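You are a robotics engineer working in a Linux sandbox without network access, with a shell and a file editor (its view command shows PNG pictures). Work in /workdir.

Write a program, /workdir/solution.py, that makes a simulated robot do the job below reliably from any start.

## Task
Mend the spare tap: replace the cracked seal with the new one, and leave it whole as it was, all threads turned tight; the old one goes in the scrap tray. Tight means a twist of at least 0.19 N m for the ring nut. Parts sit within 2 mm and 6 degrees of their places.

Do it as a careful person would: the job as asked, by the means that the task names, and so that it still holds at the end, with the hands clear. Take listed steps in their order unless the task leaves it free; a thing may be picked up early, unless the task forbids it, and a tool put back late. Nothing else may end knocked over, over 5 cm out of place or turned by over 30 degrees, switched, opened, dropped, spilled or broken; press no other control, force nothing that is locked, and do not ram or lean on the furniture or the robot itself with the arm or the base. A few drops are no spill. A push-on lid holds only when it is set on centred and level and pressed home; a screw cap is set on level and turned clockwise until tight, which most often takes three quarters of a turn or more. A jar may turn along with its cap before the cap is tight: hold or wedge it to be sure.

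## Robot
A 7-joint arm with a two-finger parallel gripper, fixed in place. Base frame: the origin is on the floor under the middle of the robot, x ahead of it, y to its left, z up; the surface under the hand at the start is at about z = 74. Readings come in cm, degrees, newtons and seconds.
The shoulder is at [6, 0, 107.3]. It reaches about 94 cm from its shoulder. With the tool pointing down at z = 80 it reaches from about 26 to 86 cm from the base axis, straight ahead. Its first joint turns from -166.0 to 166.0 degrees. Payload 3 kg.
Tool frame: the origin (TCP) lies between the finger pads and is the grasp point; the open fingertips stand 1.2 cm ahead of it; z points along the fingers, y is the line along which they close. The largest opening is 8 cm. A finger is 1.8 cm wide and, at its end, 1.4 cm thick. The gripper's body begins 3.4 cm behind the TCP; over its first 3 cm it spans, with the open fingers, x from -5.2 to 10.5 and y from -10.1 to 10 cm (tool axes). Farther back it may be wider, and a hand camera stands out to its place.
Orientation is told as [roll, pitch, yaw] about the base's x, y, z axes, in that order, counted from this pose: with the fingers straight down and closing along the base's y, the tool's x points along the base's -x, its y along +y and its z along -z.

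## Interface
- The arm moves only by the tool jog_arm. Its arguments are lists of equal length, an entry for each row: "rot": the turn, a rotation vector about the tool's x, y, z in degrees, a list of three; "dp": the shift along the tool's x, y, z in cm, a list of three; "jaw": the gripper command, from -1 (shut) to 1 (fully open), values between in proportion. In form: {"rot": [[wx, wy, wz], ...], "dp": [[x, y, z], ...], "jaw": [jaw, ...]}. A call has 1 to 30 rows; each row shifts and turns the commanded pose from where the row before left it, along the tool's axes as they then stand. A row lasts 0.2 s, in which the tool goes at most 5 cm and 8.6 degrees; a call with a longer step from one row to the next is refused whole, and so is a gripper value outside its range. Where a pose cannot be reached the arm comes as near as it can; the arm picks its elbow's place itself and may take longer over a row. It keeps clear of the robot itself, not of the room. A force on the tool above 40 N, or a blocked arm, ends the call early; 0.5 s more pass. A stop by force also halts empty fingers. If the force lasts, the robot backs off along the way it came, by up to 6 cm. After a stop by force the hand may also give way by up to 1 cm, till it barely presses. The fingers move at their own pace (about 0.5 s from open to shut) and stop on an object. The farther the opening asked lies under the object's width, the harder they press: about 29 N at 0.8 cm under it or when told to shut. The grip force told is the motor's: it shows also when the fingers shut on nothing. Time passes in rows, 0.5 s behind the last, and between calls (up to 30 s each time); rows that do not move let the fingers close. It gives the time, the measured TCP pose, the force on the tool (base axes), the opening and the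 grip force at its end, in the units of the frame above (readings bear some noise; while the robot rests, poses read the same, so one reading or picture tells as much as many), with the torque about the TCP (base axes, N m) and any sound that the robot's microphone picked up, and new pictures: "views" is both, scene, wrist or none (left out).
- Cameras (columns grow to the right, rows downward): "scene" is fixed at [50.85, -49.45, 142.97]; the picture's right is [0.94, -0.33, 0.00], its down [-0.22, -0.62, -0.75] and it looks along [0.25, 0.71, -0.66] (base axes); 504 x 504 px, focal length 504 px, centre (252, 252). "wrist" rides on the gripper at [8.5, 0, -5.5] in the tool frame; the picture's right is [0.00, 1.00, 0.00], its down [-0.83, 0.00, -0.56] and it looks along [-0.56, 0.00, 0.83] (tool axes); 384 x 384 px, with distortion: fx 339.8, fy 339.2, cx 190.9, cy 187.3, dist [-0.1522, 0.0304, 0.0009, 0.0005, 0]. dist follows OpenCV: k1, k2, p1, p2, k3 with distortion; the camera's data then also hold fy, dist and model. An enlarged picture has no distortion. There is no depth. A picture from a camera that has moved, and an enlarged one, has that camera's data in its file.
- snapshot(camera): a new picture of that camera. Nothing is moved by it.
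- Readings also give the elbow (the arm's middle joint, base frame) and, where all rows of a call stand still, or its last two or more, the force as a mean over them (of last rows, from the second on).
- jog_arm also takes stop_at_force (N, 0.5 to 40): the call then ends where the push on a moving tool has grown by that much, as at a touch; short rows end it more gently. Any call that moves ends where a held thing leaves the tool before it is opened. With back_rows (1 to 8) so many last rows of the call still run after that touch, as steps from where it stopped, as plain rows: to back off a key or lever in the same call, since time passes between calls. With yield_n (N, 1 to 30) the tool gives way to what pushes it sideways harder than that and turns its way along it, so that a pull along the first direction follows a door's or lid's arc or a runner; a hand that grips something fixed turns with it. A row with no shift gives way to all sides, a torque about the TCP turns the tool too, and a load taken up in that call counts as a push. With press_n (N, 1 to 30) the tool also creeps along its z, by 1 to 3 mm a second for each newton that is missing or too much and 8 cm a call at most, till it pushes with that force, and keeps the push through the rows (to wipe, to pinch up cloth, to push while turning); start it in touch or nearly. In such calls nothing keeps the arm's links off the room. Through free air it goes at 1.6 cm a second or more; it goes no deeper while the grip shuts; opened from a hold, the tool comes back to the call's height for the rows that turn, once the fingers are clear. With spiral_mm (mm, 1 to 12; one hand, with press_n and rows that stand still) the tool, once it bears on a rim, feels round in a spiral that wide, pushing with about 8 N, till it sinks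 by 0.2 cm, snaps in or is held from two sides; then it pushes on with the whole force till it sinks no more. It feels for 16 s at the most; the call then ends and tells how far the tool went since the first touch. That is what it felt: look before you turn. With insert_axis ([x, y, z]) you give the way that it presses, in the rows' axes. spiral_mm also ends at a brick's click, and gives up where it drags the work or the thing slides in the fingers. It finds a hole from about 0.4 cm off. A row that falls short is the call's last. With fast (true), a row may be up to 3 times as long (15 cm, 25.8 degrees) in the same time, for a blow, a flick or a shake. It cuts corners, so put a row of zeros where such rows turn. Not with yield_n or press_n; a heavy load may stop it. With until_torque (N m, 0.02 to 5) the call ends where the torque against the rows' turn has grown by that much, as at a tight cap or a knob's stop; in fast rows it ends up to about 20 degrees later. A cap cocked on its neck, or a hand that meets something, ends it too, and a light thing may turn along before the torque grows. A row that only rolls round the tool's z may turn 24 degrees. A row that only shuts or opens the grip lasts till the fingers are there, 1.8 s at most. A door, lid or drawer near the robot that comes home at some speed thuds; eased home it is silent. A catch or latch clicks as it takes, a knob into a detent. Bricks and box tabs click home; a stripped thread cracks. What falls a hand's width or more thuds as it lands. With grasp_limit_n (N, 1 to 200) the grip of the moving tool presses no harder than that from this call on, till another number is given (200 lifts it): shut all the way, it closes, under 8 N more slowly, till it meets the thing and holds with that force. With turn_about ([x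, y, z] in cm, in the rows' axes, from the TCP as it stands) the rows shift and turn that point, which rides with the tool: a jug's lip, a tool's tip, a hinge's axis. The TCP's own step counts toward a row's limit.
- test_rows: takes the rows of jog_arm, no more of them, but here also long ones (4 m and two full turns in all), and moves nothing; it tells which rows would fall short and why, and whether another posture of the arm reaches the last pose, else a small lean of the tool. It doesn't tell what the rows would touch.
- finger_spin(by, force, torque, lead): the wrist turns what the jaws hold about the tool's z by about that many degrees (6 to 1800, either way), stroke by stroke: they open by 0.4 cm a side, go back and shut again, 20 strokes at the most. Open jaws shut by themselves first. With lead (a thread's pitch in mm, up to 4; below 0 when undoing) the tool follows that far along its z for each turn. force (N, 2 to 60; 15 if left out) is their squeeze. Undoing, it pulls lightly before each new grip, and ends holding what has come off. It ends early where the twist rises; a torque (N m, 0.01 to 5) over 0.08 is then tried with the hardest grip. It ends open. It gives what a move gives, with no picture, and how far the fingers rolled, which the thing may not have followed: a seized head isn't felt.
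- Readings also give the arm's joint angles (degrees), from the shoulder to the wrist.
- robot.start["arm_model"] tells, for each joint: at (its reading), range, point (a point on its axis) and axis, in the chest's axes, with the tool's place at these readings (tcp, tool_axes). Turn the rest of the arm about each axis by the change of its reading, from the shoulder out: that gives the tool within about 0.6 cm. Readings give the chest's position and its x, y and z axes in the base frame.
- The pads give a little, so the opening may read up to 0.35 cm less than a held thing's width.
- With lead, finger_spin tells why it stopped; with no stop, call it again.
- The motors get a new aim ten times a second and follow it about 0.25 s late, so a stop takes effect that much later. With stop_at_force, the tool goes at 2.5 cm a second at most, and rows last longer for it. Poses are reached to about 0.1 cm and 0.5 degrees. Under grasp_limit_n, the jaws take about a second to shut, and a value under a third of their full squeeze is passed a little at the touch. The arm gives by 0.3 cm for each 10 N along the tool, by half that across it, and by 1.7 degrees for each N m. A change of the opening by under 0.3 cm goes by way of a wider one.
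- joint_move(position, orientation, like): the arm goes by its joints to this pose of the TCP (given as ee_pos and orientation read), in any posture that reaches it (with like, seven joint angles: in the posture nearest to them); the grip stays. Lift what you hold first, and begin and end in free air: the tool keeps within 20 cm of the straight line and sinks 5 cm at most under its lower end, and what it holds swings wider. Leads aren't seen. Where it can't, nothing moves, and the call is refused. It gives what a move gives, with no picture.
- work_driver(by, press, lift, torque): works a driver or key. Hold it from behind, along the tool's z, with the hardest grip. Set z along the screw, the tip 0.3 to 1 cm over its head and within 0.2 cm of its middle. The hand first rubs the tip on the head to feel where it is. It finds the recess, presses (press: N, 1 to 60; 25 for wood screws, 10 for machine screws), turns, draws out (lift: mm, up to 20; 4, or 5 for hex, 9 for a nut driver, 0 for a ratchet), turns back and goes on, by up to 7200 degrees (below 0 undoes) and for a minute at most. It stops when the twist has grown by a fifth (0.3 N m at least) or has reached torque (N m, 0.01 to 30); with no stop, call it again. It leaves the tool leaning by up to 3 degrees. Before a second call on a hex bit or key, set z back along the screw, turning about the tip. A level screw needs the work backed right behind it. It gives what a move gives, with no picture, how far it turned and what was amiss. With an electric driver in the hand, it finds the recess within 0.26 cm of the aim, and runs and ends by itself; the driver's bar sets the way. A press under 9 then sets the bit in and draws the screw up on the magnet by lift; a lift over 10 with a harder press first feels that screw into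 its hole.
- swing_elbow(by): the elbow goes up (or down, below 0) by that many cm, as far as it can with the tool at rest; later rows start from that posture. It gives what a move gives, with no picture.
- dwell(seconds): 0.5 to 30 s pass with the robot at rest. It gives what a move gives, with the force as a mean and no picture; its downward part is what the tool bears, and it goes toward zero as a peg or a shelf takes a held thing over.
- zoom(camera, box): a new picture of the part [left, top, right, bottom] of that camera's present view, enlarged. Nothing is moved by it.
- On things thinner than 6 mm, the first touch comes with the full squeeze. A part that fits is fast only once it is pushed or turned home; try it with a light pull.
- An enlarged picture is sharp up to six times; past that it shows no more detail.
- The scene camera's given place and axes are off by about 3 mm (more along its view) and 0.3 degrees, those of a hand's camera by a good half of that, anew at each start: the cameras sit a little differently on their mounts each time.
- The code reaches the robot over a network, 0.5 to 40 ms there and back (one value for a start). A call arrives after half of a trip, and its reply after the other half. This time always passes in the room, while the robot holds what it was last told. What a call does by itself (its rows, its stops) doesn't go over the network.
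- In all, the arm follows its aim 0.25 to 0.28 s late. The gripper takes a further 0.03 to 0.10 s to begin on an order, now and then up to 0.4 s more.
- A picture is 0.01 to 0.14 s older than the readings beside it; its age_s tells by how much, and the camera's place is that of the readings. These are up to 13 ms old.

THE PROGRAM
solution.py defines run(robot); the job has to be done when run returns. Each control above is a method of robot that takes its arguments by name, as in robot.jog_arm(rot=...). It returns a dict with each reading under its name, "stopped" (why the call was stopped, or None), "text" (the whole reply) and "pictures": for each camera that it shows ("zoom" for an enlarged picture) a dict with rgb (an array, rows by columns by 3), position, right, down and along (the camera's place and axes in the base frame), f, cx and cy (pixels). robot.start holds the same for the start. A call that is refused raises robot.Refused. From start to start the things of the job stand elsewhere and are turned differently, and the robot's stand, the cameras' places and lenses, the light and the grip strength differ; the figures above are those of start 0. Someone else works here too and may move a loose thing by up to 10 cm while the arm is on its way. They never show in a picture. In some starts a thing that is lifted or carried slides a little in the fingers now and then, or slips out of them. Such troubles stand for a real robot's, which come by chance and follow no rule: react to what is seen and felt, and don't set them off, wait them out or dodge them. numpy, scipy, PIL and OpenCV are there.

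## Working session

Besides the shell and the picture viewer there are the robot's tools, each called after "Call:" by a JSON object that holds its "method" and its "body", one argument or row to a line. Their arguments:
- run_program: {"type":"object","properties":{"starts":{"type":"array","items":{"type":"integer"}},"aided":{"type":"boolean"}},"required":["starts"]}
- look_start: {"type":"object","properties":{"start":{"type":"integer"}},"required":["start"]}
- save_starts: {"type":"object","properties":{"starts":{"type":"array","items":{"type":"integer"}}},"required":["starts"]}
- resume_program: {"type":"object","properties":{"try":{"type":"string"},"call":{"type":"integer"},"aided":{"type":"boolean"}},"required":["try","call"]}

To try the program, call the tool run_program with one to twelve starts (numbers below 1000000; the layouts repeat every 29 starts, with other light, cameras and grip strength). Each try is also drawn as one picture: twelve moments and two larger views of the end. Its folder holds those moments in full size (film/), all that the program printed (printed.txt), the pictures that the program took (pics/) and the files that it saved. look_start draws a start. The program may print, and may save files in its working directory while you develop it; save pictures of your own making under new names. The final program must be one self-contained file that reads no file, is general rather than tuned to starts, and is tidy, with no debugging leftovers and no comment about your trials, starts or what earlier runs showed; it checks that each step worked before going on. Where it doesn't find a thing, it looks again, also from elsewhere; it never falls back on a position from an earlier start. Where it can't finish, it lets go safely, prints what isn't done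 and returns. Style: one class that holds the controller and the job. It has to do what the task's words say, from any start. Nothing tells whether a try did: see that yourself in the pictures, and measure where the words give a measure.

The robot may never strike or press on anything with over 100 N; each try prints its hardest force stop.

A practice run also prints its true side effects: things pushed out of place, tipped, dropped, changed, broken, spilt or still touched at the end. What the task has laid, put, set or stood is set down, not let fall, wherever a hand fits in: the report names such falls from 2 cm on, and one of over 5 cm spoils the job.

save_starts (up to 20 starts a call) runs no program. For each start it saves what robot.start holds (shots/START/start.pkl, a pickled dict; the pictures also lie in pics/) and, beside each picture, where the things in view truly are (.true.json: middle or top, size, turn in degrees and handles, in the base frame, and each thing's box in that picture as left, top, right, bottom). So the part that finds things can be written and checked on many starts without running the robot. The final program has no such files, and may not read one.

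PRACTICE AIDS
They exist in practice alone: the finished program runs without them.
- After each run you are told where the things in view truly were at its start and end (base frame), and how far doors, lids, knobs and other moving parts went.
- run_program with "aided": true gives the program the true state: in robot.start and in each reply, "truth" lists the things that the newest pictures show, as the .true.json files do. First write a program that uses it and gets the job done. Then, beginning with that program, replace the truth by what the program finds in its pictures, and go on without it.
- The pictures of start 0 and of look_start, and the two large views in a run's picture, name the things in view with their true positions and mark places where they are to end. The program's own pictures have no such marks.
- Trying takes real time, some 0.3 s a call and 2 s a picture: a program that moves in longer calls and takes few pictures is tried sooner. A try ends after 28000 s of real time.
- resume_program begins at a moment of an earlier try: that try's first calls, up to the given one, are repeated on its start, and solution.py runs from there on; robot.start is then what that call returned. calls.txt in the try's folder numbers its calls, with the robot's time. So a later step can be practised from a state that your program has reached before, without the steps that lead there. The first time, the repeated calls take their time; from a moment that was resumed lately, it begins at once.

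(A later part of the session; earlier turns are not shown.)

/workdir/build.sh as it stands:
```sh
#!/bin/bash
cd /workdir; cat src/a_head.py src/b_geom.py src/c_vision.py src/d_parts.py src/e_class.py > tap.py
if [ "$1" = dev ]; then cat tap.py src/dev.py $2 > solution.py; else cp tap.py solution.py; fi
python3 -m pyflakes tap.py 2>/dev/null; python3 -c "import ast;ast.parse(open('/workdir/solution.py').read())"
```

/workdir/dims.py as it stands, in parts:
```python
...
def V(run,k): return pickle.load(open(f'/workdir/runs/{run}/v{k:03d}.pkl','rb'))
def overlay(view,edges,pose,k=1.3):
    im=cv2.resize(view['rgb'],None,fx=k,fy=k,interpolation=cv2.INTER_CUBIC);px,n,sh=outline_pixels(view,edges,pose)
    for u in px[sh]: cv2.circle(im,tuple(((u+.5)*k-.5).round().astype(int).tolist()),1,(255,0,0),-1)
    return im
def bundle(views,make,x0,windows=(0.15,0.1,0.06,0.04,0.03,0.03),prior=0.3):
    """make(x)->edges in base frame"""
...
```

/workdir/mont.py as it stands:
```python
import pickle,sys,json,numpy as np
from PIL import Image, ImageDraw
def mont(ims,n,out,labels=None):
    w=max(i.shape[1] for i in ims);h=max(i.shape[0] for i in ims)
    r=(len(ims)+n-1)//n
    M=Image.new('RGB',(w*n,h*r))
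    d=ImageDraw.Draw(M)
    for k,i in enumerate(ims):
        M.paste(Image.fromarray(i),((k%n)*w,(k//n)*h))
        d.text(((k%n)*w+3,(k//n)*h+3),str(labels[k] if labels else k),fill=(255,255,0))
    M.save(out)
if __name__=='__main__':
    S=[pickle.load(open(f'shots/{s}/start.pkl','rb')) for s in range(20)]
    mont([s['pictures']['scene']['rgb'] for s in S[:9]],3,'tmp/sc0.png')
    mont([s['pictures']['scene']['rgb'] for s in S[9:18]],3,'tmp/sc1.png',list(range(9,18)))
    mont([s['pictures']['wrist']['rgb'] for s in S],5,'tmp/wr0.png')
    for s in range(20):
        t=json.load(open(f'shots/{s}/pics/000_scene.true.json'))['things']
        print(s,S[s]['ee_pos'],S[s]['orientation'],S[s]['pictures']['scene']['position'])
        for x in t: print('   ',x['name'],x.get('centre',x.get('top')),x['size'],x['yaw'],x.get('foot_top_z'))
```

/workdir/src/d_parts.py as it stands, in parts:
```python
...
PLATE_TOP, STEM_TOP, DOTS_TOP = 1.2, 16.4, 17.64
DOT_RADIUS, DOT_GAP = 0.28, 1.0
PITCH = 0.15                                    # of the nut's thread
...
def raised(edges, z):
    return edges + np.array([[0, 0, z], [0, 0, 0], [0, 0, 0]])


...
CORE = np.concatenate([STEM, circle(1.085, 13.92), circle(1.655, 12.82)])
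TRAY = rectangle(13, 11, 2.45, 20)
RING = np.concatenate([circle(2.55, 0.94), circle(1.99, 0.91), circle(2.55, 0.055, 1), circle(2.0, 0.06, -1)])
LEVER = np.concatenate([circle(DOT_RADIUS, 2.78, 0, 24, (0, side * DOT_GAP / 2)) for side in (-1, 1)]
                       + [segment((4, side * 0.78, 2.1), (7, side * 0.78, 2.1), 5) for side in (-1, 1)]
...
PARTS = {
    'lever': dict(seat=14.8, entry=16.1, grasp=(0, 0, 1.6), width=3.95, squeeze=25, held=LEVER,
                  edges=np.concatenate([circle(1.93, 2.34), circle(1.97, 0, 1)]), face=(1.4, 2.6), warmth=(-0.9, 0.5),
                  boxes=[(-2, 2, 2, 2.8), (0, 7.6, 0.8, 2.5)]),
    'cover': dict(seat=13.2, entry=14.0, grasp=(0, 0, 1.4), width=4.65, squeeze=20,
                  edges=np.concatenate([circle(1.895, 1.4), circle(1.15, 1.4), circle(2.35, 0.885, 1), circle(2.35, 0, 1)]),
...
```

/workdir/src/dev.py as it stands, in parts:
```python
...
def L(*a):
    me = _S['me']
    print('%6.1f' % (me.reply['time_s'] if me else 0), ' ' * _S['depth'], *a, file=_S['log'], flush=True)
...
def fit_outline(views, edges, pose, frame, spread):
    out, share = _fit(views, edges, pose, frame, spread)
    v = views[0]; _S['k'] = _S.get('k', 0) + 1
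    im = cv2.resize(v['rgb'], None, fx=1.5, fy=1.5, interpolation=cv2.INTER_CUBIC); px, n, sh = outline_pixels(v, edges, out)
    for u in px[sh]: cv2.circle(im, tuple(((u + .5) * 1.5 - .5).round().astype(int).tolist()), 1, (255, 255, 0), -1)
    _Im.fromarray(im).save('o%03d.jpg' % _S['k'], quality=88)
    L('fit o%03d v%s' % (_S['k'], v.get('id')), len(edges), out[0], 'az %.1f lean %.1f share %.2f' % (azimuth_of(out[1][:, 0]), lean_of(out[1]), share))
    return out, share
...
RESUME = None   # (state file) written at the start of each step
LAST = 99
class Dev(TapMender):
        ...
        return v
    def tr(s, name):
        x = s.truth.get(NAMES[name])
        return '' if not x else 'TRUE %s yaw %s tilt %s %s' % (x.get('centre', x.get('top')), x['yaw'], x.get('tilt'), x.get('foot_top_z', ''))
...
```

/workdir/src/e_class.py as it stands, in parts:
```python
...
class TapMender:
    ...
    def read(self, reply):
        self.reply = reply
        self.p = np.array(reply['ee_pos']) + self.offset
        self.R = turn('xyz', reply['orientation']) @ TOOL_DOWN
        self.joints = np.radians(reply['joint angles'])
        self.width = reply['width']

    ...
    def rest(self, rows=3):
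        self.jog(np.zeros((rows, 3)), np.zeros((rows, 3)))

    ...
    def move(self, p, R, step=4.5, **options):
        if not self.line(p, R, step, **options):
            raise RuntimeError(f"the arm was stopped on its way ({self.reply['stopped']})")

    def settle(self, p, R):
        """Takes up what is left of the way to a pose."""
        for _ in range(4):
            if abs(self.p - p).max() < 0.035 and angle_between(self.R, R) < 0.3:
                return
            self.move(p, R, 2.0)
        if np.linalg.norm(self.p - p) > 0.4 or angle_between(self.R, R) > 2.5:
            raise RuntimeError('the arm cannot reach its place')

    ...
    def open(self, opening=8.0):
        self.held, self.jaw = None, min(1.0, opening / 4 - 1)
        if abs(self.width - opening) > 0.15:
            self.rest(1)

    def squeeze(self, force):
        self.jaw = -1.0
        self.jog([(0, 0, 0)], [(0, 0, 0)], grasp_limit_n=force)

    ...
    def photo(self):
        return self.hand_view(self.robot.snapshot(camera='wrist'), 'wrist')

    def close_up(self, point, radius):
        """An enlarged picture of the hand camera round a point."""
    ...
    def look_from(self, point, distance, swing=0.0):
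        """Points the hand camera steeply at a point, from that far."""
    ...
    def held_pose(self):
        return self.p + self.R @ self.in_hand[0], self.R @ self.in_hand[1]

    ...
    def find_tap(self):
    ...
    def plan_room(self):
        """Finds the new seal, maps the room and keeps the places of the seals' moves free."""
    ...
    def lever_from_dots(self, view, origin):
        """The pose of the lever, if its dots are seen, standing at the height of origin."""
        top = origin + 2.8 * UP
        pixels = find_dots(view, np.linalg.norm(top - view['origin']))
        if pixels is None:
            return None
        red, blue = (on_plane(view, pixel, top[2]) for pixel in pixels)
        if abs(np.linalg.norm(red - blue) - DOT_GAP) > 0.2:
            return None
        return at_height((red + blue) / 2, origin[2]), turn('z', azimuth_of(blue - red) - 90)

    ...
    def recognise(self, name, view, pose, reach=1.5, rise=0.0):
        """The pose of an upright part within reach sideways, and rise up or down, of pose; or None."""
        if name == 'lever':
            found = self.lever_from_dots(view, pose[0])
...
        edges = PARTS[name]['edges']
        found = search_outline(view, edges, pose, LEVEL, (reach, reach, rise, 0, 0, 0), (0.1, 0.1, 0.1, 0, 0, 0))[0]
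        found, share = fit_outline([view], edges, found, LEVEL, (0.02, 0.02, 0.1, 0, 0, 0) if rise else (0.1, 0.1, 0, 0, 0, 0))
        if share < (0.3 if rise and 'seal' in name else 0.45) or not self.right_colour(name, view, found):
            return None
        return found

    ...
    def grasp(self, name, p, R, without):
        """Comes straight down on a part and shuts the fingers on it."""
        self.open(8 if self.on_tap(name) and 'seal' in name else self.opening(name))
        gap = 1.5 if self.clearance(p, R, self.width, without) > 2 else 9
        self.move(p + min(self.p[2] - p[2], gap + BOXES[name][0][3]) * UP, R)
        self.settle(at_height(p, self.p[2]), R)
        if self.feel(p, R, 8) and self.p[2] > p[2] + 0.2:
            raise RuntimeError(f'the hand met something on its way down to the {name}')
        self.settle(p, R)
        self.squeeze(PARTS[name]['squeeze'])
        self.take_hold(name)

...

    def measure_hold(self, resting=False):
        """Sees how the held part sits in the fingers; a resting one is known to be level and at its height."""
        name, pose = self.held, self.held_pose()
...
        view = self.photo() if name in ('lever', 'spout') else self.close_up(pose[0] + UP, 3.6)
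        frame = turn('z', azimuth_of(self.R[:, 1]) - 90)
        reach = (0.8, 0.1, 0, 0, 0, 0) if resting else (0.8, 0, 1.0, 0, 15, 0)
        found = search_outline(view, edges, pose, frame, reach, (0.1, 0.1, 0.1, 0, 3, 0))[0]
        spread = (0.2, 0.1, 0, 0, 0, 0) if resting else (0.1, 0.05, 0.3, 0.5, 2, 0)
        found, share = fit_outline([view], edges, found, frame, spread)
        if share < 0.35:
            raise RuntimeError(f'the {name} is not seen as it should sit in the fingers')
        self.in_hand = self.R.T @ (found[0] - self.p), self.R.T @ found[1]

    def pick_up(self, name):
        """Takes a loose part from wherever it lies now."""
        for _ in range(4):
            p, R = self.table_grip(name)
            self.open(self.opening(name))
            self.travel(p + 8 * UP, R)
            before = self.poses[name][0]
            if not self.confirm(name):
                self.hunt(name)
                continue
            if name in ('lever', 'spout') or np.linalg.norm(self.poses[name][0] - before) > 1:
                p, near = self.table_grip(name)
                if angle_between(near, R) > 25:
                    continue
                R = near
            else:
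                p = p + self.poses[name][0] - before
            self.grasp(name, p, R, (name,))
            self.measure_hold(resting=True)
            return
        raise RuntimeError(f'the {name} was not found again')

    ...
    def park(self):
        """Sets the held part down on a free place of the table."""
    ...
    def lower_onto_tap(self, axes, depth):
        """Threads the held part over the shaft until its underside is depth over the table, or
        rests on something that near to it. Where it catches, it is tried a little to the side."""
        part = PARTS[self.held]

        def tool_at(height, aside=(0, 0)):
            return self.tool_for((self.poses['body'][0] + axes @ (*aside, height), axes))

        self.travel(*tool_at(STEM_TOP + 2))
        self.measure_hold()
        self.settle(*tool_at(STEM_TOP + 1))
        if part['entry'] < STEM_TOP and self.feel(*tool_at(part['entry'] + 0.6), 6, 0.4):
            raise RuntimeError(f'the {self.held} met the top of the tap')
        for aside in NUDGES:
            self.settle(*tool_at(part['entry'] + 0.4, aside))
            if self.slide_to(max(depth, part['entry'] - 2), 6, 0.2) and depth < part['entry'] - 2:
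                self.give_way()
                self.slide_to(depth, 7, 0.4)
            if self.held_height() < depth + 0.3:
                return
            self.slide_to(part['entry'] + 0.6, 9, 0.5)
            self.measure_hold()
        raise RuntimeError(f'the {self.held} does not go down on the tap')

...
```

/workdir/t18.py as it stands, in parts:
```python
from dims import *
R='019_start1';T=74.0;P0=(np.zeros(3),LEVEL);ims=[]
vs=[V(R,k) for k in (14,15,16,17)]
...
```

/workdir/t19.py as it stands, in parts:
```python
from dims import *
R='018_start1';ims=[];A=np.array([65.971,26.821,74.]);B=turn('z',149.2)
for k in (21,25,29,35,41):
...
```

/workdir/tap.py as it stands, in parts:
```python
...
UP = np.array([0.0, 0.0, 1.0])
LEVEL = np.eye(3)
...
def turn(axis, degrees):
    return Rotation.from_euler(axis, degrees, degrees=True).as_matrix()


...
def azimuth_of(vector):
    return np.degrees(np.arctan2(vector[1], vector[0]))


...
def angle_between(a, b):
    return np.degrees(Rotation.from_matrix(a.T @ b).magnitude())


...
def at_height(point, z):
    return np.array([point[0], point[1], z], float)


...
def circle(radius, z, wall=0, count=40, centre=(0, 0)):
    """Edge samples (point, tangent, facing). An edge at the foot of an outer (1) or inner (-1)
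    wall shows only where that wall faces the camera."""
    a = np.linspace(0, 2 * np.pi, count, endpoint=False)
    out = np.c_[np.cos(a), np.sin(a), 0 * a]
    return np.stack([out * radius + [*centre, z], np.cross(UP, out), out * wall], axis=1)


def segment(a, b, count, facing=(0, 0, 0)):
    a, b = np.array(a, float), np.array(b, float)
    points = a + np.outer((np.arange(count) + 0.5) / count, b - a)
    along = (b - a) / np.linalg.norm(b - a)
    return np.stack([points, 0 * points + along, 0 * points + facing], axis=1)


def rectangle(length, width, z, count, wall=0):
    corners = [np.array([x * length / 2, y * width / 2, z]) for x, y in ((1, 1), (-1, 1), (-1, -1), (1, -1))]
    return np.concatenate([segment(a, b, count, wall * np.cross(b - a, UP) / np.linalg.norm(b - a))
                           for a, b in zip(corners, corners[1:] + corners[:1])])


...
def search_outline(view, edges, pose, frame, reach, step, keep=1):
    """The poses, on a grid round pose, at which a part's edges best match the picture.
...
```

```bash
cd /workdir; cut -c1-200 runs/020_start2/log.txt | head -40; echo; grep -v ' fit o' runs/020_start1/log.txt | cut -c1-190 | awk '$1>330'
```

```text
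  41.1  calibrate mount [ 0.11 -0.05 -0.06 -0.15  0.18 -0.18] table 73.95 n 7 rms 0.45 offset [-0.08 -0.04 -0.01] body [74.68  8.45 73.95] az 176.5 TRUE [74.7, 8.5, 82.2] yaw -93.0 tilt 0 [74.0, 90.4]
  41.1  fit o001 v15 100 [74.64  8.44 73.95] az 176.9 lean 0.0 share 0.77
  41.1  plan_room [([74.4, 8.8, 79.3], -60), ([73.8, -11.8, 76.9], -45), ([60.9, -10.5, 75.6], 30)] [9.3s]
  56.6     fit o002 v16 100 [74.68  8.44 73.95] az 177.2 lean 0.0 share 0.83
  56.6    inspect_tap [74.68  8.45 73.95] az 177.2 TRUE [74.7, 8.5, 82.2] yaw -93.0 tilt 0 [74.0, 90.4] 
  56.6    fit o003 v17 94 [74.56  8.46 88.75] az 177.0 lean 0.0 share 0.86
  56.6   seen_on_tap lever True [74.56  8.46 88.75] az 177.0 dz 0.00 TRUE [72.0, 8.6, 90.0] yaw -93.0 tilt 4 [88.3, 91.7] 
  67.8   grasp lever err [-0.07 -0.02 -0.05] F [-0.4, 1.1, -0.1] [-0.04  0.    1.55] pitch 0.0 w 3.93 q [6, 35, 1, 93, -1, 52, 11] clear 14.2 
  69.6   parking_place ('[64.68 24.45 73.95] az 177.0', 'clear 4.0') 
  74.6   STOP [64.73 24.58 95.65] [0.3, 0.8, 0.3] [0.01, 0.01, 0.0] 0.03 stopped in row 9: the held thing left the tool; the commanded pose is 
  74.6   !! take_off RuntimeError('the lever left the fingers')
  76.5  clear_hand  
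  78.7   confirm lever False [64.77 24.58 94.1 ] az 176.9 TRUE [75.5, 43.6, 75.4] yaw 20.0 tilt 180 [74.0, 76.8] 
  96.3    !! hunt RuntimeError('the lever is not to be seen')
  96.3   !! take_off RuntimeError('the lever is not to be seen')
  99.2  clear_hand  
 105.1   confirm lever False [64.77 24.58 94.1 ] az 176.9 TRUE [75.5, 43.6, 75.4] yaw 20.0 tilt 180 [74.0, 76.8] 
 122.6    !! hunt RuntimeError('the lever is not to be seen')
 122.6   !! take_off RuntimeError('the lever is not to be seen')
 125.5  clear_hand  
 131.2   confirm lever False [64.77 24.58 94.1 ] az 176.9 TRUE [75.5, 43.6, 75.4] yaw 20.0 tilt 180 [74.0, 76.8] 
 149.1    !! hunt RuntimeError('the lever is not to be seen')
 149.1   !! take_off RuntimeError('the lever is not to be seen')
 152.0  clear_hand  

 345.7   follow_tray 0.3 [48.23 15.26 74.  ] az 0.2 TRUE [48.4, 15.0, 74.4] yaw 179.0 tilt None  [5.8s]
 345.7   measure_hold old seal {} [-0.74 -0.03  0.83] pitch 66.9 w 5.01 -> [ 47.68  15.49 115.96] TRUE [48.0, 15.3, 116.4] yaw -126.0 tilt 34 [114.5, 118.4] 
 353.9   STOP [48.19 15.3  76.78] [0.1, 0.1, 0.2] [0.0, -0.01, -0.02] 5.01 stopped in row 8: the force on the tool changed by as much as was aske
 358.0   release old seal [48.1  15.41 75.68] 
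 358.0   confirm old seal True [47.78 15.65 74.41] az 0.0 TRUE [47.9, 15.6, 74.9] yaw -123.0 tilt 0 [74.4, 75.4] 
 358.0  scrap_old_seal ===== [11.6s]
 363.2   inspect_tap [65.97 26.85 74.01] az 149.3 TRUE [66.1, 26.8, 82.2] yaw -121.0 tilt 0 [74.0, 90.4] 
 371.5   confirm new seal True [68.33  3.39 74.01] az 0.0 TRUE [68.5, 3.3, 74.5] yaw 135.0 tilt 0 [74.0, 75.0] 
 377.9   grasp new seal err [ 0.03 -0.03 -0.  ] F [0.1, 0.1, -0.5] [-1.07 -0.    1.3 ] pitch 45.0 w 5.02 q [9, 41, -3, 112, -100, 31, -39] clear 3.9 
 377.9   measure_hold new seal {'resting': True} [-1.08 -0.02  1.29] pitch 45.0 w 5.02 -> [68.33  3.4  74.01] TRUE [68.5, 3.4, 74.5] yaw 135.0 tilt 0 [74.0, 75.0] 
 385.5    measure_hold new seal {} [-1.11 -0.01  1.29] pitch 45.4 w 5.02 -> [65.98 26.87 92.42] TRUE [66.1, 26.8, 92.9] yaw 141.0 tilt 0 [92.4, 93.5] 
 398.0    give_way False [65.83 26.87 86.52] F [-0.02, 0.28, -0.13] 
 399.3   lower_onto_tap [65.95 26.81 83.49] F [0.3, -0.8, -0.2] q [24, 34, 8, 109, -77, 46, -54] 
 408.7   give_way False [65.41 27.18 85.02] F [0.0, -0.18, 0.13] 
 414.5    STOP [65.44 27.14 80.07] [-0.3, 0.4, 0.8] [-0.01, -0.03, 0.02] 5.02 stopped in row 9: the force on the tool changed by as much as was aske
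 415.6    give_way False [65.39 27.17 80.07] F [1.05, 0.14, 0.34] 
 415.6   press_home [65.89 26.83 78.53] F [2.8, 0.0, -0.2] 
 419.8   release new seal [65.89 26.83 78.53] 
 426.5    inspect_tap [65.96 26.83 74.01] az 149.2 TRUE [66.1, 26.8, 82.2] yaw -121.0 tilt 0 [74.0, 90.4] 
 426.5   seen_on_tap new seal True [65.96 26.83 78.38] az 149.2 dz -0.13 TRUE [66.1, 26.8, 79.0] yaw 137.0 tilt 0 [78.5, 79.5] 
 426.5  fit_new_seal ===== [4.7s]
 436.3   confirm spout True [ 59.99 -11.17  74.01] az 167.7 TRUE [60.1, -11.2, 79.5] yaw -101.0 tilt 0 [79.0, 80.0] 
 447.9   grasp spout err [ 0.    0.1  -0.05] F [-0.3, -0.1, 1.1] [3.79 0.   4.99] pitch 16.0 w 1.85 q [-10, 27, 0, 144, 5, -7, -183] clear 4.5 
 447.9   measure_hold spout {'resting': True} [ 3.77 -0.01  4.98] pitch 16.0 w 1.85 -> [ 59.99 -11.06  74.01] TRUE [60.1, -11.1, 79.5] yaw -102.0 tilt 0 [79.0, 80.0] 
 455.9    measure_hold spout {} [ 3.77 -0.06  4.96] pitch 16.1 w 1.85 -> [66.02 26.78 92.51] TRUE [66.1, 26.7, 98.0] yaw -120.0 tilt 0 [97.5, 98.5] 
 469.5    give_way False [61.58 29.33 88.55] F [-0.13, 0.05, -2.03] 
 472.7   lower_onto_tap [65.96 26.76 79.73] F [0.9, 2.4, -1.3] q [21, 32, 8, 113, -36, 32, -92] 
 474.5    STOP [61.59 29.28 83.22] [-0.3, 0.6, -0.3] [0.02, -0.01, 0.04] 1.85 stopped in row 7: the force on the tool changed by as much as was aske
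 475.6    give_way False [61.6  29.29 83.22] F [0.03, 0.49, 0.29] 
 475.6   press_home [65.94 26.78 79.53] F [-0.9, -0.2, -0.8] 
 479.8   release spout [65.94 26.78 79.53] 
 484.2    inspect_tap [65.98 26.84 74.01] az 149.2 TRUE [66.1, 26.8, 82.2] yaw -121.0 tilt 0 [74.0, 90.4] 
 484.2   seen_on_tap spout True [65.95 26.82 79.47] az 149.2 dz -0.04 TRUE [66.0, 26.8, 85.0] yaw -120.0 tilt 1 [84.5, 85.6] 
 484.2  put_on spout ===== 
 490.8   confirm nut True [52.11 -1.16 74.01] az -170.2 TRUE [52.2, -1.2, 74.8] yaw 118.0 tilt 0 [74.0, 75.7] 
 500.9   grasp nut err [-0.08 -0.02  0.  ] F [0.2, -0.4, 0.6] [-0.07 -0.    1.85] pitch -0.1 w 4.65 q [0, 25, -1, 142, 1, 12, -46] clear 4.0 
 500.9   measure_hold nut {'resting': True} [-0.17  0.03  1.85] pitch -0.1 w 4.65 -> [52.14 -1.04 74.01] TRUE [52.1, -1.2, 74.9] yaw 118.0 tilt 0 [74.1, 75.8] 
 508.2    measure_hold nut {} [-0.05 -0.01  1.79] pitch -0.0 w 4.65 -> [66.11 26.92 92.39] TRUE [66.3, 26.9, 93.2] yaw -126.0 tilt 0 [92.4, 94.1] 
 519.0   lower_onto_tap [65.98 26.8  86.45] F [0.0, -4.0, 1.2] q [20, 32, 4, 102, -3, 46, -133] 
 521.5   turn_nut 210 z 86.37 tcp [65.98 26.8  88.16] F [-6.9, -4.4, 3.8] T -0.07 q3 -34 
 529.4   turn_nut 239 z 86.27 tcp [65.93 26.87 88.08] F [-2.5, 0.7, -0.7] T -0.05 q3 -33 
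 536.9   turn_nut 240 z 86.17 tcp [66.   26.76 88.11] F [-1.0, 2.7, 0.2] T 0.0 q3 -33 
 544.4   turn_nut 239 z 86.07 tcp [65.97 26.8  87.85] F [0.4, -0.8, -0.2] T 0.01 q3 -34 
 551.7   turn_nut 240 z 85.97 tcp [65.98 26.78 87.81] F [0.9, -0.9, 0.5] T 0.06 q3 -34 
 559.2   turn_nut 239 z 85.87 tcp [65.97 26.79 87.68] F [-0.7, -1.8, -0.7] T 0.04 q3 -34 
 566.2   turn_nut 239 z 85.77 tcp [65.95 26.8  87.59] F [-1.8, -3.0, 1.8] T -0.03 q3 -34 
 573.8   turn_nut 239 z 85.67 tcp [65.94 26.84 87.52] F [-4.1, 0.0, 0.4] T -0.02 q3 -33 
 581.5   turn_nut 240 z 85.57 tcp [65.98 26.8  87.31] F [0.1, 0.5, 0.8] T 0.04 q3 -34 
 587.4    STOP [66.   26.78 87.45] [-1.2, 0.0, 0.4] [0.03, 0.01, -0.01] 4.64 stopped in row 4: the torque grew by the amount asked; the commanded p
 587.4   turn_nut 240 z 85.56 tcp [66.   26.78 87.45] F [-1.2, 0.0, 0.4] T -0.01 q3 4 
 591.7   turn_nut 6 z 85.55 tcp [65.93 26.89 87.42] F [-1.9, -1.9, -0.1] T 0.14 q3 -2 
 592.8   turn_nut 6 z 85.55 tcp [65.94 26.9  87.42] F [-1.2, -2.8, 0.0] T 0.23 q3 -2 
 594.0   turn_nut 6 z 85.55 tcp [65.95 26.9  87.42] F [0.0, -0.3, 0.6] T 0.32 q3 -5 
 595.1   turn_nut 6 z 85.55 tcp [65.96 26.9  87.42] F [-3.4, 0.3, -0.2] T 0.32 q3 -6 
 597.0   turn_nut 6 z 85.54 tcp [65.98 26.88 87.43] F [1.0, -0.7, -2.8] T 0.4 q3 -7 
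 601.9   release nut [65.99 26.8  85.54] 
 605.6    inspect_tap [65.97 26.83 74.01] az 149.2 TRUE [66.1, 26.8, 82.2] yaw -121.0 tilt 0 [74.0, 90.4] 
 605.6   seen_on_tap nut True [65.98 26.84 85.57] az 149.2 dz 0.06 TRUE [66.1, 26.8, 86.4] yaw -125.0 tilt 0 [85.5, 87.2] 
 605.6  put_on nut ===== 
 611.2   confirm cover True [70.14 -7.14 74.01] az 68.7 TRUE [70.2, -7.2, 74.7] yaw -121.0 tilt 0 [74.0, 75.4] 
 620.8   grasp cover err [-0.01  0.01 -0.03] F [-0.7, 0.2, 0.4] [-0.01 -0.    1.37] pitch 0.3 w 4.63 q [-7, 45, 0, 102, -1, 33, -44] clear 9.3 
 620.8   measure_hold cover {'resting': True} [-0.02 -0.01  1.37] pitch 0.3 w 4.63 -> [70.14 -7.13 74.01] TRUE [70.2, -7.2, 74.7] yaw -121.0 tilt 0 [74.0, 75.4] 
 628.4    measure_hold cover {} [0.   0.04 1.36] pitch 0.1 w 4.63 -> [65.9  26.83 92.48] TRUE [66.0, 26.8, 93.2] yaw -121.0 tilt 0 [92.5, 93.9] 
 638.6   lower_onto_tap [66.04 26.79 87.52] F [-0.7, -0.3, 0.2] q [16, 32, 9, 102, -7, 47, -10] 
 640.5    STOP [66.06 26.79 88.61] [-0.2, -0.8, -0.2] [0.04, -0.03, 0.0] 4.63 stopped in row 7: the force on the tool changed by as much as was aske
 641.6    give_way False [66.06 26.8  88.61] F [-0.17, -0.03, 0.27] 
 641.6   press_home [66.03 26.83 87.25] F [-1.0, 1.2, 0.5] 
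 645.9   release cover [66.03 26.83 87.25] 
 649.4    inspect_tap [65.96 26.82 74.01] az 149.3 TRUE [66.1, 26.8, 82.2] yaw -121.0 tilt 0 [74.0, 90.4] 
 649.4   seen_on_tap cover True [66.03 26.8  87.26] az 149.3 dz 0.05 TRUE [66.2, 26.7, 87.9] yaw -122.0 tilt 0 [87.2, 88.6] 
 649.4  put_on cover ===== 
 657.2   confirm lever True [49.95 44.82 74.01] az 150.8 TRUE [47.7, 46.2, 75.4] yaw -122.0 tilt 0 [74.0, 76.8] 
 667.8   grasp lever err [ 0.02  0.   -0.08] F [-0.1, -0.8, -0.2] [ 0.01 -0.    1.52] pitch 0.3 w 3.95 q [49, 42, -3, 107, 5, 31, 72] clear 4.6 
 667.8   measure_hold lever {'resting': True} [0.07 0.02 1.52] pitch 0.3 w 3.95 -> [49.91 44.88 74.01] TRUE [47.7, 46.3, 75.4] yaw -121.0 tilt 0 [74.0, 76.8] 
 674.4    measure_hold lever {} [-0.52  0.04  1.45] pitch 11.7 w 3.95 -> [66.54 26.48 92.43] TRUE [63.8, 28.2, 93.8] yaw -123.0 tilt 0 [92.4, 95.2] 
 683.1    STOP [65.89 26.88 92.02] [-1.0, -0.4, 1.5] [-0.04, -0.01, -0.01] 3.95 stopped in row 3: the force on the tool changed by as much as was aske
 684.2    give_way False [65.89 26.89 92.02] F [0.41, -0.24, 0.66] 
 685.0    measure_hold lever {} [-0.09  0.04  1.6 ] pitch -1.0 w 3.95 -> [65.54 26.98 90.66] TRUE [63.5, 28.3, 92.7] yaw -122.0 tilt 11 [90.4, 95.0] 
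 690.3    STOP [65.85 26.81 91.72] [3.4, -2.0, 0.7] [-0.02, -0.03, 0.02] 3.95 stopped in row 6: the force on the tool changed by as much as was aske
 692.8    give_way True [65.83 26.86 91.77] F [0.64, -0.45, 0.31] 
 694.5   lower_onto_tap [66.12 26.74 89.21] F [3.7, -1.4, 0.2] q [33, 30, -10, 102, 5, 48, 52] 
 696.1    STOP [66.02 26.76 90.34] [2.8, -0.5, 0.0] [0.01, 0.0, -0.03] 3.95 stopped in row 6: the force on the tool changed by as much as was aske
 701.3    give_way True [66.04 26.8  90.34] F [0.01, -1.21, 0.1] 
 702.8    STOP [66.04 26.8  90.34] [1.0, 0.0, 0.4] [0.01, -0.02, 0.02] 3.95 stopped in row 5: the force on the tool changed by as much as was aske
 703.9    give_way False [66.04 26.8  90.34] F [-0.09, -0.39, 0.41] 
 703.9   press_home [66.15 26.76 88.75] F [0.3, -0.7, 0.4] 
 708.0   release lever [66.15 26.76 88.75] 
 709.1    inspect_tap [65.96 26.82 74.01] az 149.1 TRUE [66.1, 26.8, 82.2] yaw -121.0 tilt 0 [74.0, 90.4] 
 709.1   seen_on_tap lever True [65.94 26.87 88.81] az 148.1 dz 0.00 TRUE [63.8, 28.3, 90.1] yaw -122.0 tilt 3 [88.4, 91.7] 
 709.1  put_on lever ===== 
 711.0  clear_hand  
```

View /workdir/runs/020_start2/film.png

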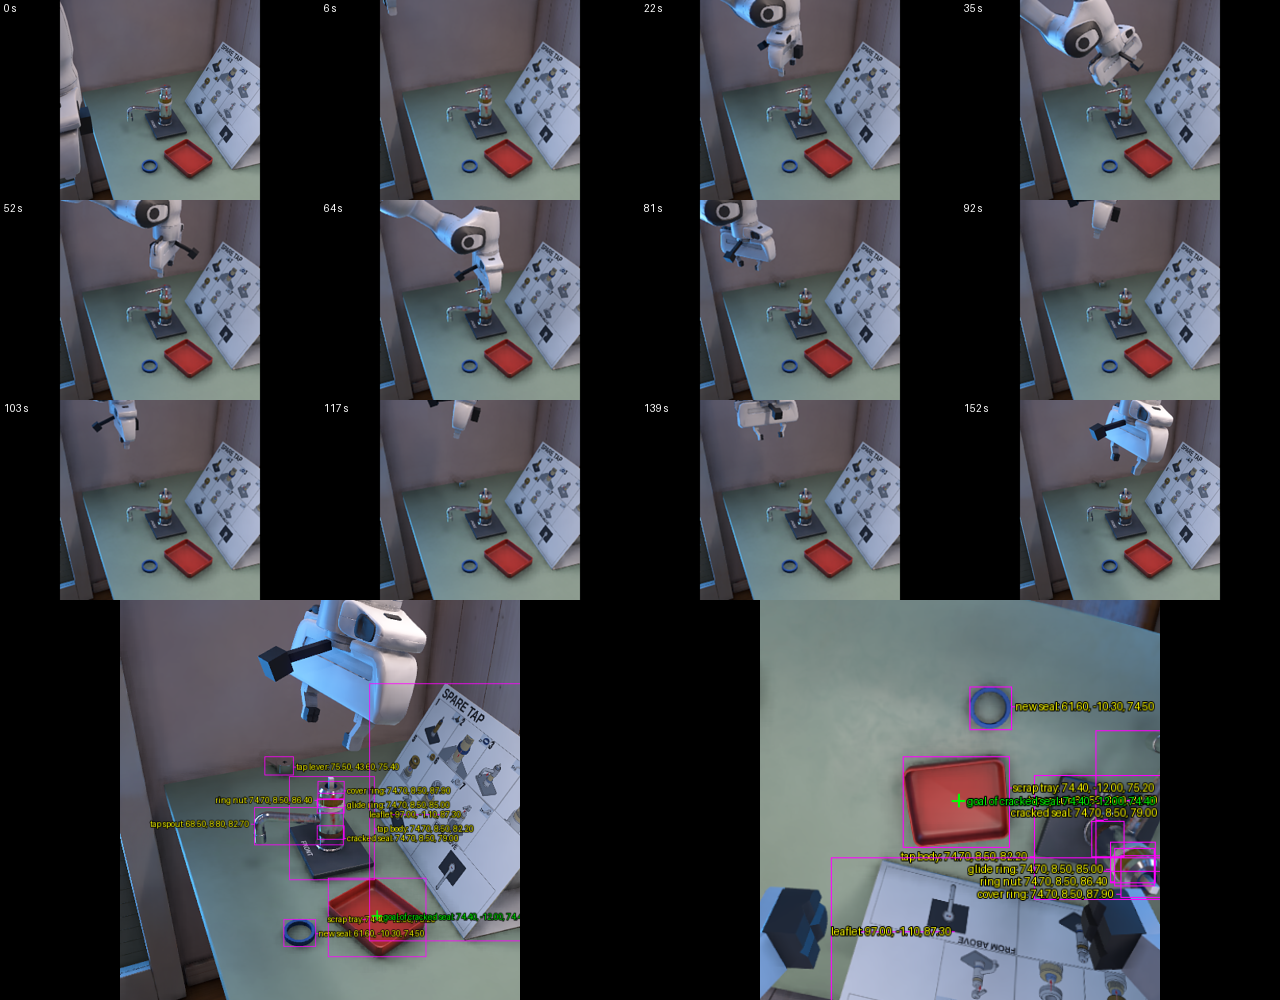

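```bash
cd /workdir && grep ' fit o' runs/020_start1/log.txt | awk '($1>328&&$1<346)||($1>667&&$1<686)||($1>500&&$1<501)' | cut -c1-120; cd runs/020_start1; python3 - <<'E'
import sys,re;sys.path.insert(0,'/workdir')
from mont import mont
from PIL import Image
import numpy as np
ks=[re.search(r'fit (o\d+)',l).group(1) for l in open('log.txt') if ' fit o' in l and (328<float(l.split()[0])<340 or 667<float(l.split()[0])<686 or 500<float(l.split()[0])<501)]
print(ks)
mont([np.array(Image.open(k+'.jpg').resize((500,500))) for k in ks[:1]+ks[-4:]]+[np.array(Image.open(sorted(__import__('glob').glob('../020_start2/pics/*wrist.png'))[-7]).convert('RGB').resize((500,500)))],3,'/workdir/tmp/a.png')
E
```

```text
 336.6    fit o025 v37 80 [48.31 15.03 74.  ] az 2.6 lean 0.0 share 0.26
 336.6    fit o026 v37 80 [48.31 15.03 74.  ] az 2.6 lean 0.0 share 0.26
 341.3    fit o027 v38 80 [48.35 15.05 74.  ] az 3.5 lean 0.0 share 0.28
 341.3    fit o028 v38 80 [48.35 15.05 74.  ] az 3.5 lean 0.0 share 0.28
 345.7    fit o029 v39 80 [48.23 15.26 74.  ] az 0.2 lean 0.0 share 0.42
 345.7    fit o030 v40 160 [ 47.68  15.49 115.96] az 139.7 lean 32.1 share 0.96
 500.9    fit o048 v56 120 [52.14 -1.04 74.01] az 43.5 lean 0.0 share 0.69
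 667.8    fit o060 v66 94 [49.91 44.88 74.01] az 150.8 lean 0.0 share 0.70
 674.4     fit o061 v67 94 [66.54 26.48 92.43] az 149.1 lean 11.4 share 0.61
 685.0     fit o062 v68 94 [65.54 26.98 90.66] az 149.4 lean 12.8 share 0.64
['o025', 'o026', 'o048', 'o060', 'o061', 'o062']
```

View /workdir/tmp/a.png

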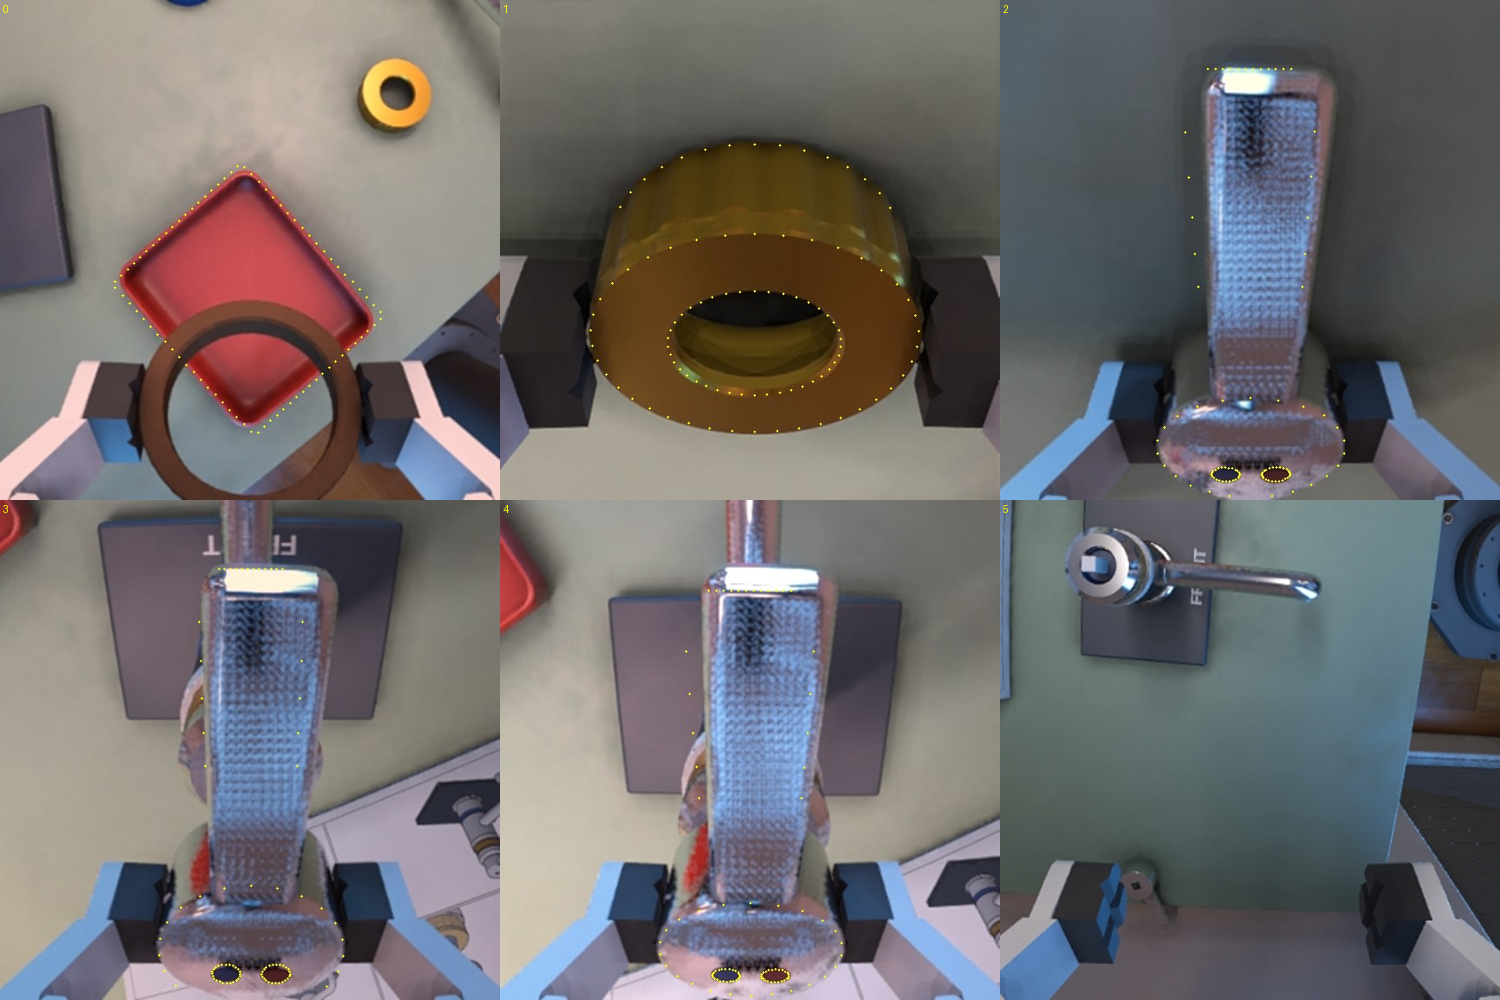

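```bash
cd /workdir && cat > t20.py <<'E'
from dims import *
P0=(np.zeros(3),LEVEL);T=74.0
vs=[V('020_start1',k) for k in (37,38,39,3,4)]+[V('018_start1',37)]
def mk(x):
    E=rectangle(x[3],x[4],x[5],20)@turn('z',x[2]*10).T;E[:,0]+=[x[0],x[1],T];return E
x,r=bundle(vs,mk,[48.33,15.03,-.1,12.6,10.6,2.45],(.3,.2,.15,.1,.1,.08),1);print(x,r)
ims=[overlay(v,mk(x),P0,1.6) for v in vs[:1]]
vs=[V('019_start1',k) for k in (14,15,16,17)];vh=[V('020_start1',66),V('020_start1',65)]
def lever(x):
    return np.concatenate([circle(.28,2.78,0,24,(0,s*.5)) for s in(-1,1)]+[segment((2.5,s*x[0],x[1]),(7,s*x[0],x[1]),10) for s in(-1,1)]+[segment((2.5,s*x[2],x[3]),(7,s*x[2],x[3]),10) for s in(-1,1)]+[segment((x[4],-.5,x[5]),(x[4],.5,x[5]),8),segment((x[6],-.5,x[3]),(x[6],.5,x[3]),8),circle(x[7],x[8],0,30)])
def put(E,x,y,a):
    E=E@turn('z',149+a*10).T;E[:,0]+=[x,y,T];return E
x0=[.8,2.05,.6,2.33,7.5,2.1,7.3,1.93,2.34]
x,r=bundle(vs,lambda x:put(lever(x[3:]),*x[:3]),[49.895,44.838,0]+x0,(.08,.06,.05,.04,.03,.03));print(x,r)
ims+=[overlay(v,put(lever(x[3:]),*x[:3]),P0,1.6) for v in vs[:1]]
x,r=bundle(vh,lambda x:put(lever(x[3:]),*x[:3]),[49.91,44.88,0]+x0,(.08,.06,.05,.04,.03,.03),.1);print(x,r)
ims+=[overlay(v,put(lever(x[3:]),*x[:3]),P0,1.6) for v in vh]
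mont(ims,2,'tmp/a.png')
E
python3 t20.py
```

```text
[48.378 15.111 -0.09  12.493 10.468  2.285] [0.02  0.024 0.024 0.014 0.018 0.033]
[49.895 44.841 -0.008  0.801  2.017  0.593  2.404  7.525  2.084  7.307  1.92   2.314] [0.01  0.009 0.01  0.009]
[49.949 44.845 -0.031  0.794  2.031  0.591  2.349  7.507  2.099  7.29   1.915  2.319] [0.01  0.013]
```

View /workdir/tmp/a.png

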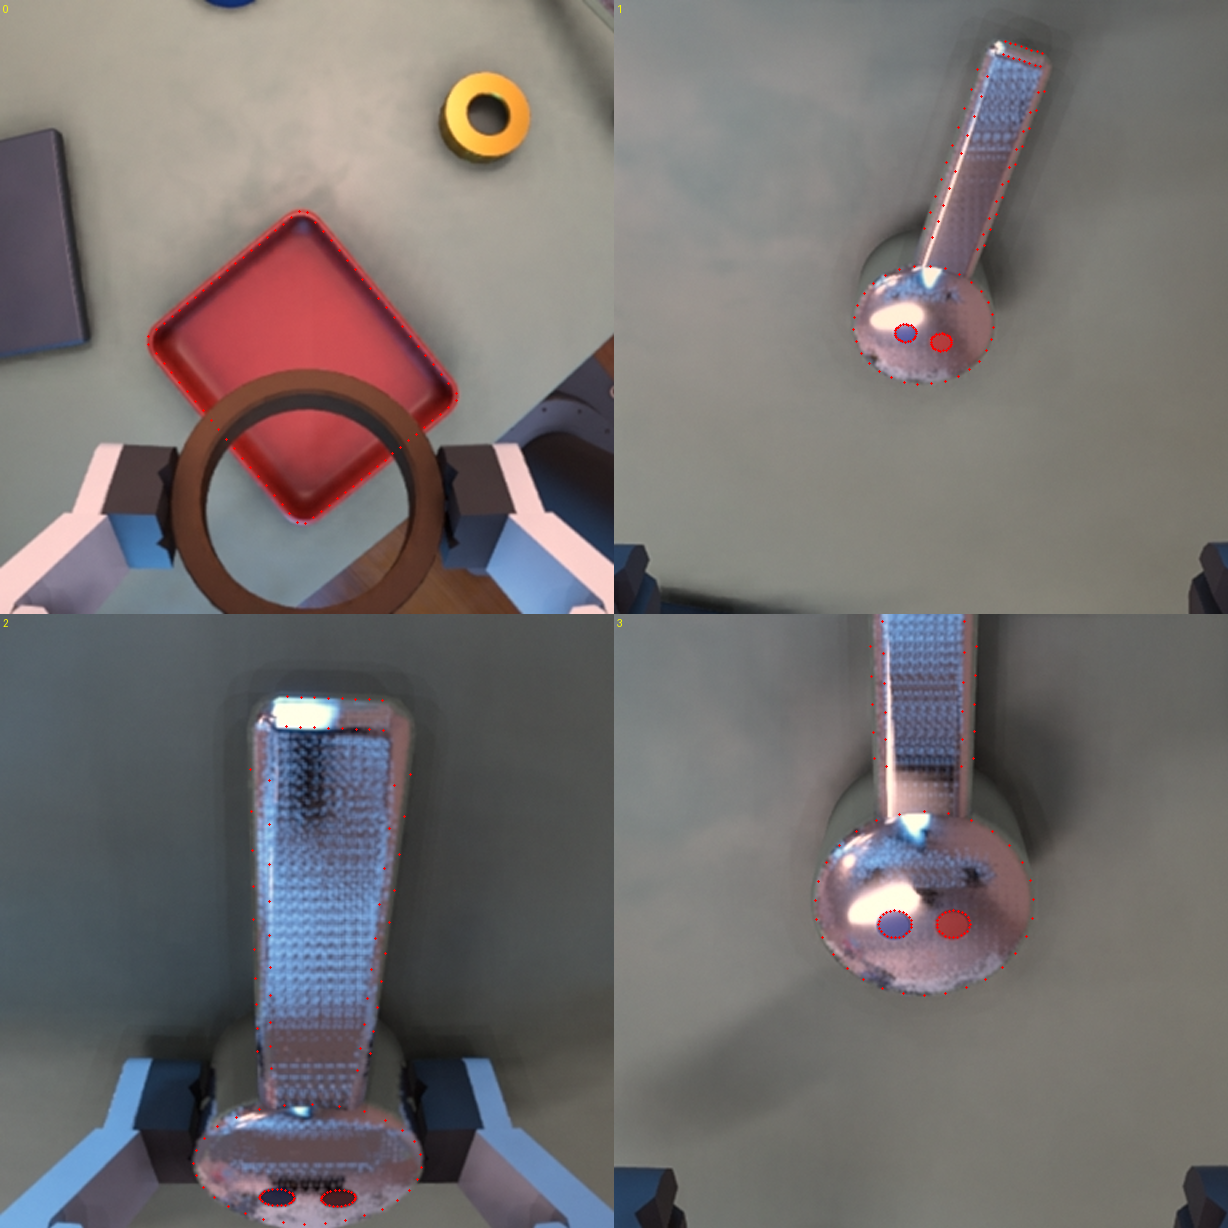

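```bash
cd /workdir && cat > ed.py <<'E'
class F:
    def __init__(s,f): s.f='/workdir/src/'+f; s.s=open(s.f).read()
    def rep(s,a,b,new):
        i=s.s.index(a);j=s.s.index(b,i) if b else len(s.s);s.s=s.s[:i]+new+s.s[j:];return s
    def sub(s,a,b):
        assert s.s.count(a)==1,(a,s.s.count(a));s.s=s.s.replace(a,b);return s
    def save(s): open(s.f,'w').write(s.s)
E
python3 - <<'E'
from ed import F
f=F('d_parts.py')
f.sub("TRAY = rectangle(13, 11, 2.45, 20)","TRAY = rectangle(12.5, 10.5, 2.3, 20)")
f.rep("LEVER = np.concatenate(","PIPE =",'''DOTS = np.concatenate([circle(DOT_RADIUS, LEVER_TOP, 0, 24, (0, side * DOT_GAP / 2)) for side in (-1, 1)])
LEVER = np.concatenate([segment((2.8, side * y, z), (7, side * y, z), 8) for side in (-1, 1) for y, z in ((0.8, 2.02), (0.59, 2.37))]
                       + [segment((x, -0.5, z), (x, 0.5, z), 10) for x, z in ((7.51, 2.09), (7.3, 2.37))]
                       + [circle(1.92, 2.32, 0, 24), DOTS])
''')
f.sub("DOT_RADIUS, DOT_GAP = 0.28, 1.0","LEVER_TOP, DOT_RADIUS, DOT_GAP = 2.78, 0.28, 1.0")
f.save()
f=F('e_class.py')
f.sub("top = origin + 2.8 * UP","top = origin + LEVER_TOP * UP")
f.sub('''            return found and fit_outline([view], LEVER, found, LEVEL, (0.1, 0.1, 0, 0, 0, 2))[0]''','''            found = found and search_outline(view, LEVER, found, LEVEL, (0, 0, 0, 0, 0, 8), (0.03, 0, 0, 0, 0, 0.4))[0]
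            return found and fit_outline([view], LEVER, found, LEVEL, (0.1, 0.1, 0, 0, 0, 1))[0]''')
f.rep("    def measure_hold(","    def pick_up(",'''    def measure_hold(self):
        """Sees how the held part sits in the fingers."""
        name, pose = self.held, self.held_pose()
        edges = PARTS[name].get('held', PARTS[name]['edges'])
        view = self.photo() if name in ('lever', 'spout') else self.close_up(pose[0] + UP, 3.6)
        frame = turn('z', azimuth_of(self.R[:, 1]) - 90)
        if name == 'lever':
            origin, axes = search_outline(view, DOTS, pose, frame, (1, 0.08, 1, 0, 0, 0), (0.04, 0.04, 0.04, 0, 0, 0))[0]
            top, axes = search_outline(view, raised(LEVER, -LEVER_TOP), (origin + LEVER_TOP * axes[:, 2], axes), frame,
                                       (0, 0, 0, 0, 20, 6), (0.03, 0, 0, 0, 0.5, 0.5))[0]
            found = top - LEVER_TOP * axes[:, 2], axes
        else:
            found = search_outline(view, edges, pose, frame, (0.8, 0, 1.0, 0, 15, 0), (0.1, 0.1, 0.1, 0, 3, 0))[0]
        found, share = fit_outline([view], edges, found, frame, (0.1, 0.05, 0.3, 0.5, 2, name == 'lever'))
        if share < 0.35:
            raise RuntimeError(f'the {name} is not seen as it should sit in the fingers')
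        self.in_hand = self.R.T @ (found[0] - self.p), self.R.T @ found[1]

''')
f.sub("            self.measure_hold(resting=True)\n","")
f.sub('''        self.rest(1)
        self.move(self.p + 2.5 * UP, self.R, 1.5)
        self.move(self.p + 5.5 * UP, self.R, rest=2)''','''        self.move(self.p + 8 * UP, self.R, 2.2, rest=1)''')
f.sub('''    def settle(self, p, R):''','''    def settle(self, p, R, within=0.035):''')
f.sub("if abs(self.p - p).max() < 0.035 and angle_between(self.R, R) < 0.3:","if abs(self.p - p).max() < within and angle_between(self.R, R) < 10 * within:")
f.sub("self.settle(at_height(p, self.p[2]), R)","self.settle(at_height(p, self.p[2]), R, 0.15)")
f.sub("        self.settle(p, R)\n        self.squeeze(","        self.settle(p, R, 0.06)\n        self.squeeze(")
f.sub("self.settle(*tool_at(STEM_TOP + 1))","self.settle(*tool_at(STEM_TOP + 0.8), 0.1)")
f.save()
f=F('dev.py')
f.sub("    def tr(s, name):",'''    def settle(s, p, R, within=0.035):
        n = s.robot.n; e = []
        mv = s.move
        def m2(*a, **k):
            mv(*a, **k); e.append((s.p - p).round(2).tolist())
        s.move = m2; e0 = (s.p - p).round(2).tolist()
        try: super().settle(p, R, within)
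        finally: del s.move
        if e and VERBOSE: L('settle', e0, e)
    def tr(s, name):''').sub("LAST = 99","LAST = 99; VERBOSE = False").save()
E
cat > tmp/x.py <<'E'
VERBOSE = True
def run(robot):
    m=Dev(robot); lost=set()
    m.find_tap(); m.plan_room()
    def seal(n): m.pick_up(n); m.park()
    for f,n in ((m.take_off,'lever'),(m.take_off,'cover'),(m.put_on,'cover'),(m.put_on,'lever'),(seal,'new seal')):
        if n in lost: continue
        try: f(n)
        except RuntimeError as e:
            print(n,e,m.reply['time_s']); lost.add(n); m.open(); m.rest(5); m.look_from(m.poses[n][0]*[1,1,0]+[0,0,74],45); m.photo()
            r=robot.snapshot(camera='scene'); m.read(r); L(n,m.tr(n)); print(m.tr(n)); m.poses.pop(n); m.poses[n]=(np.array([0,0,0.]),LEVEL)
            if n=='cover': lost.add('lever')
E
./build.sh dev tmp/x.py
```

```text
(no output)
```

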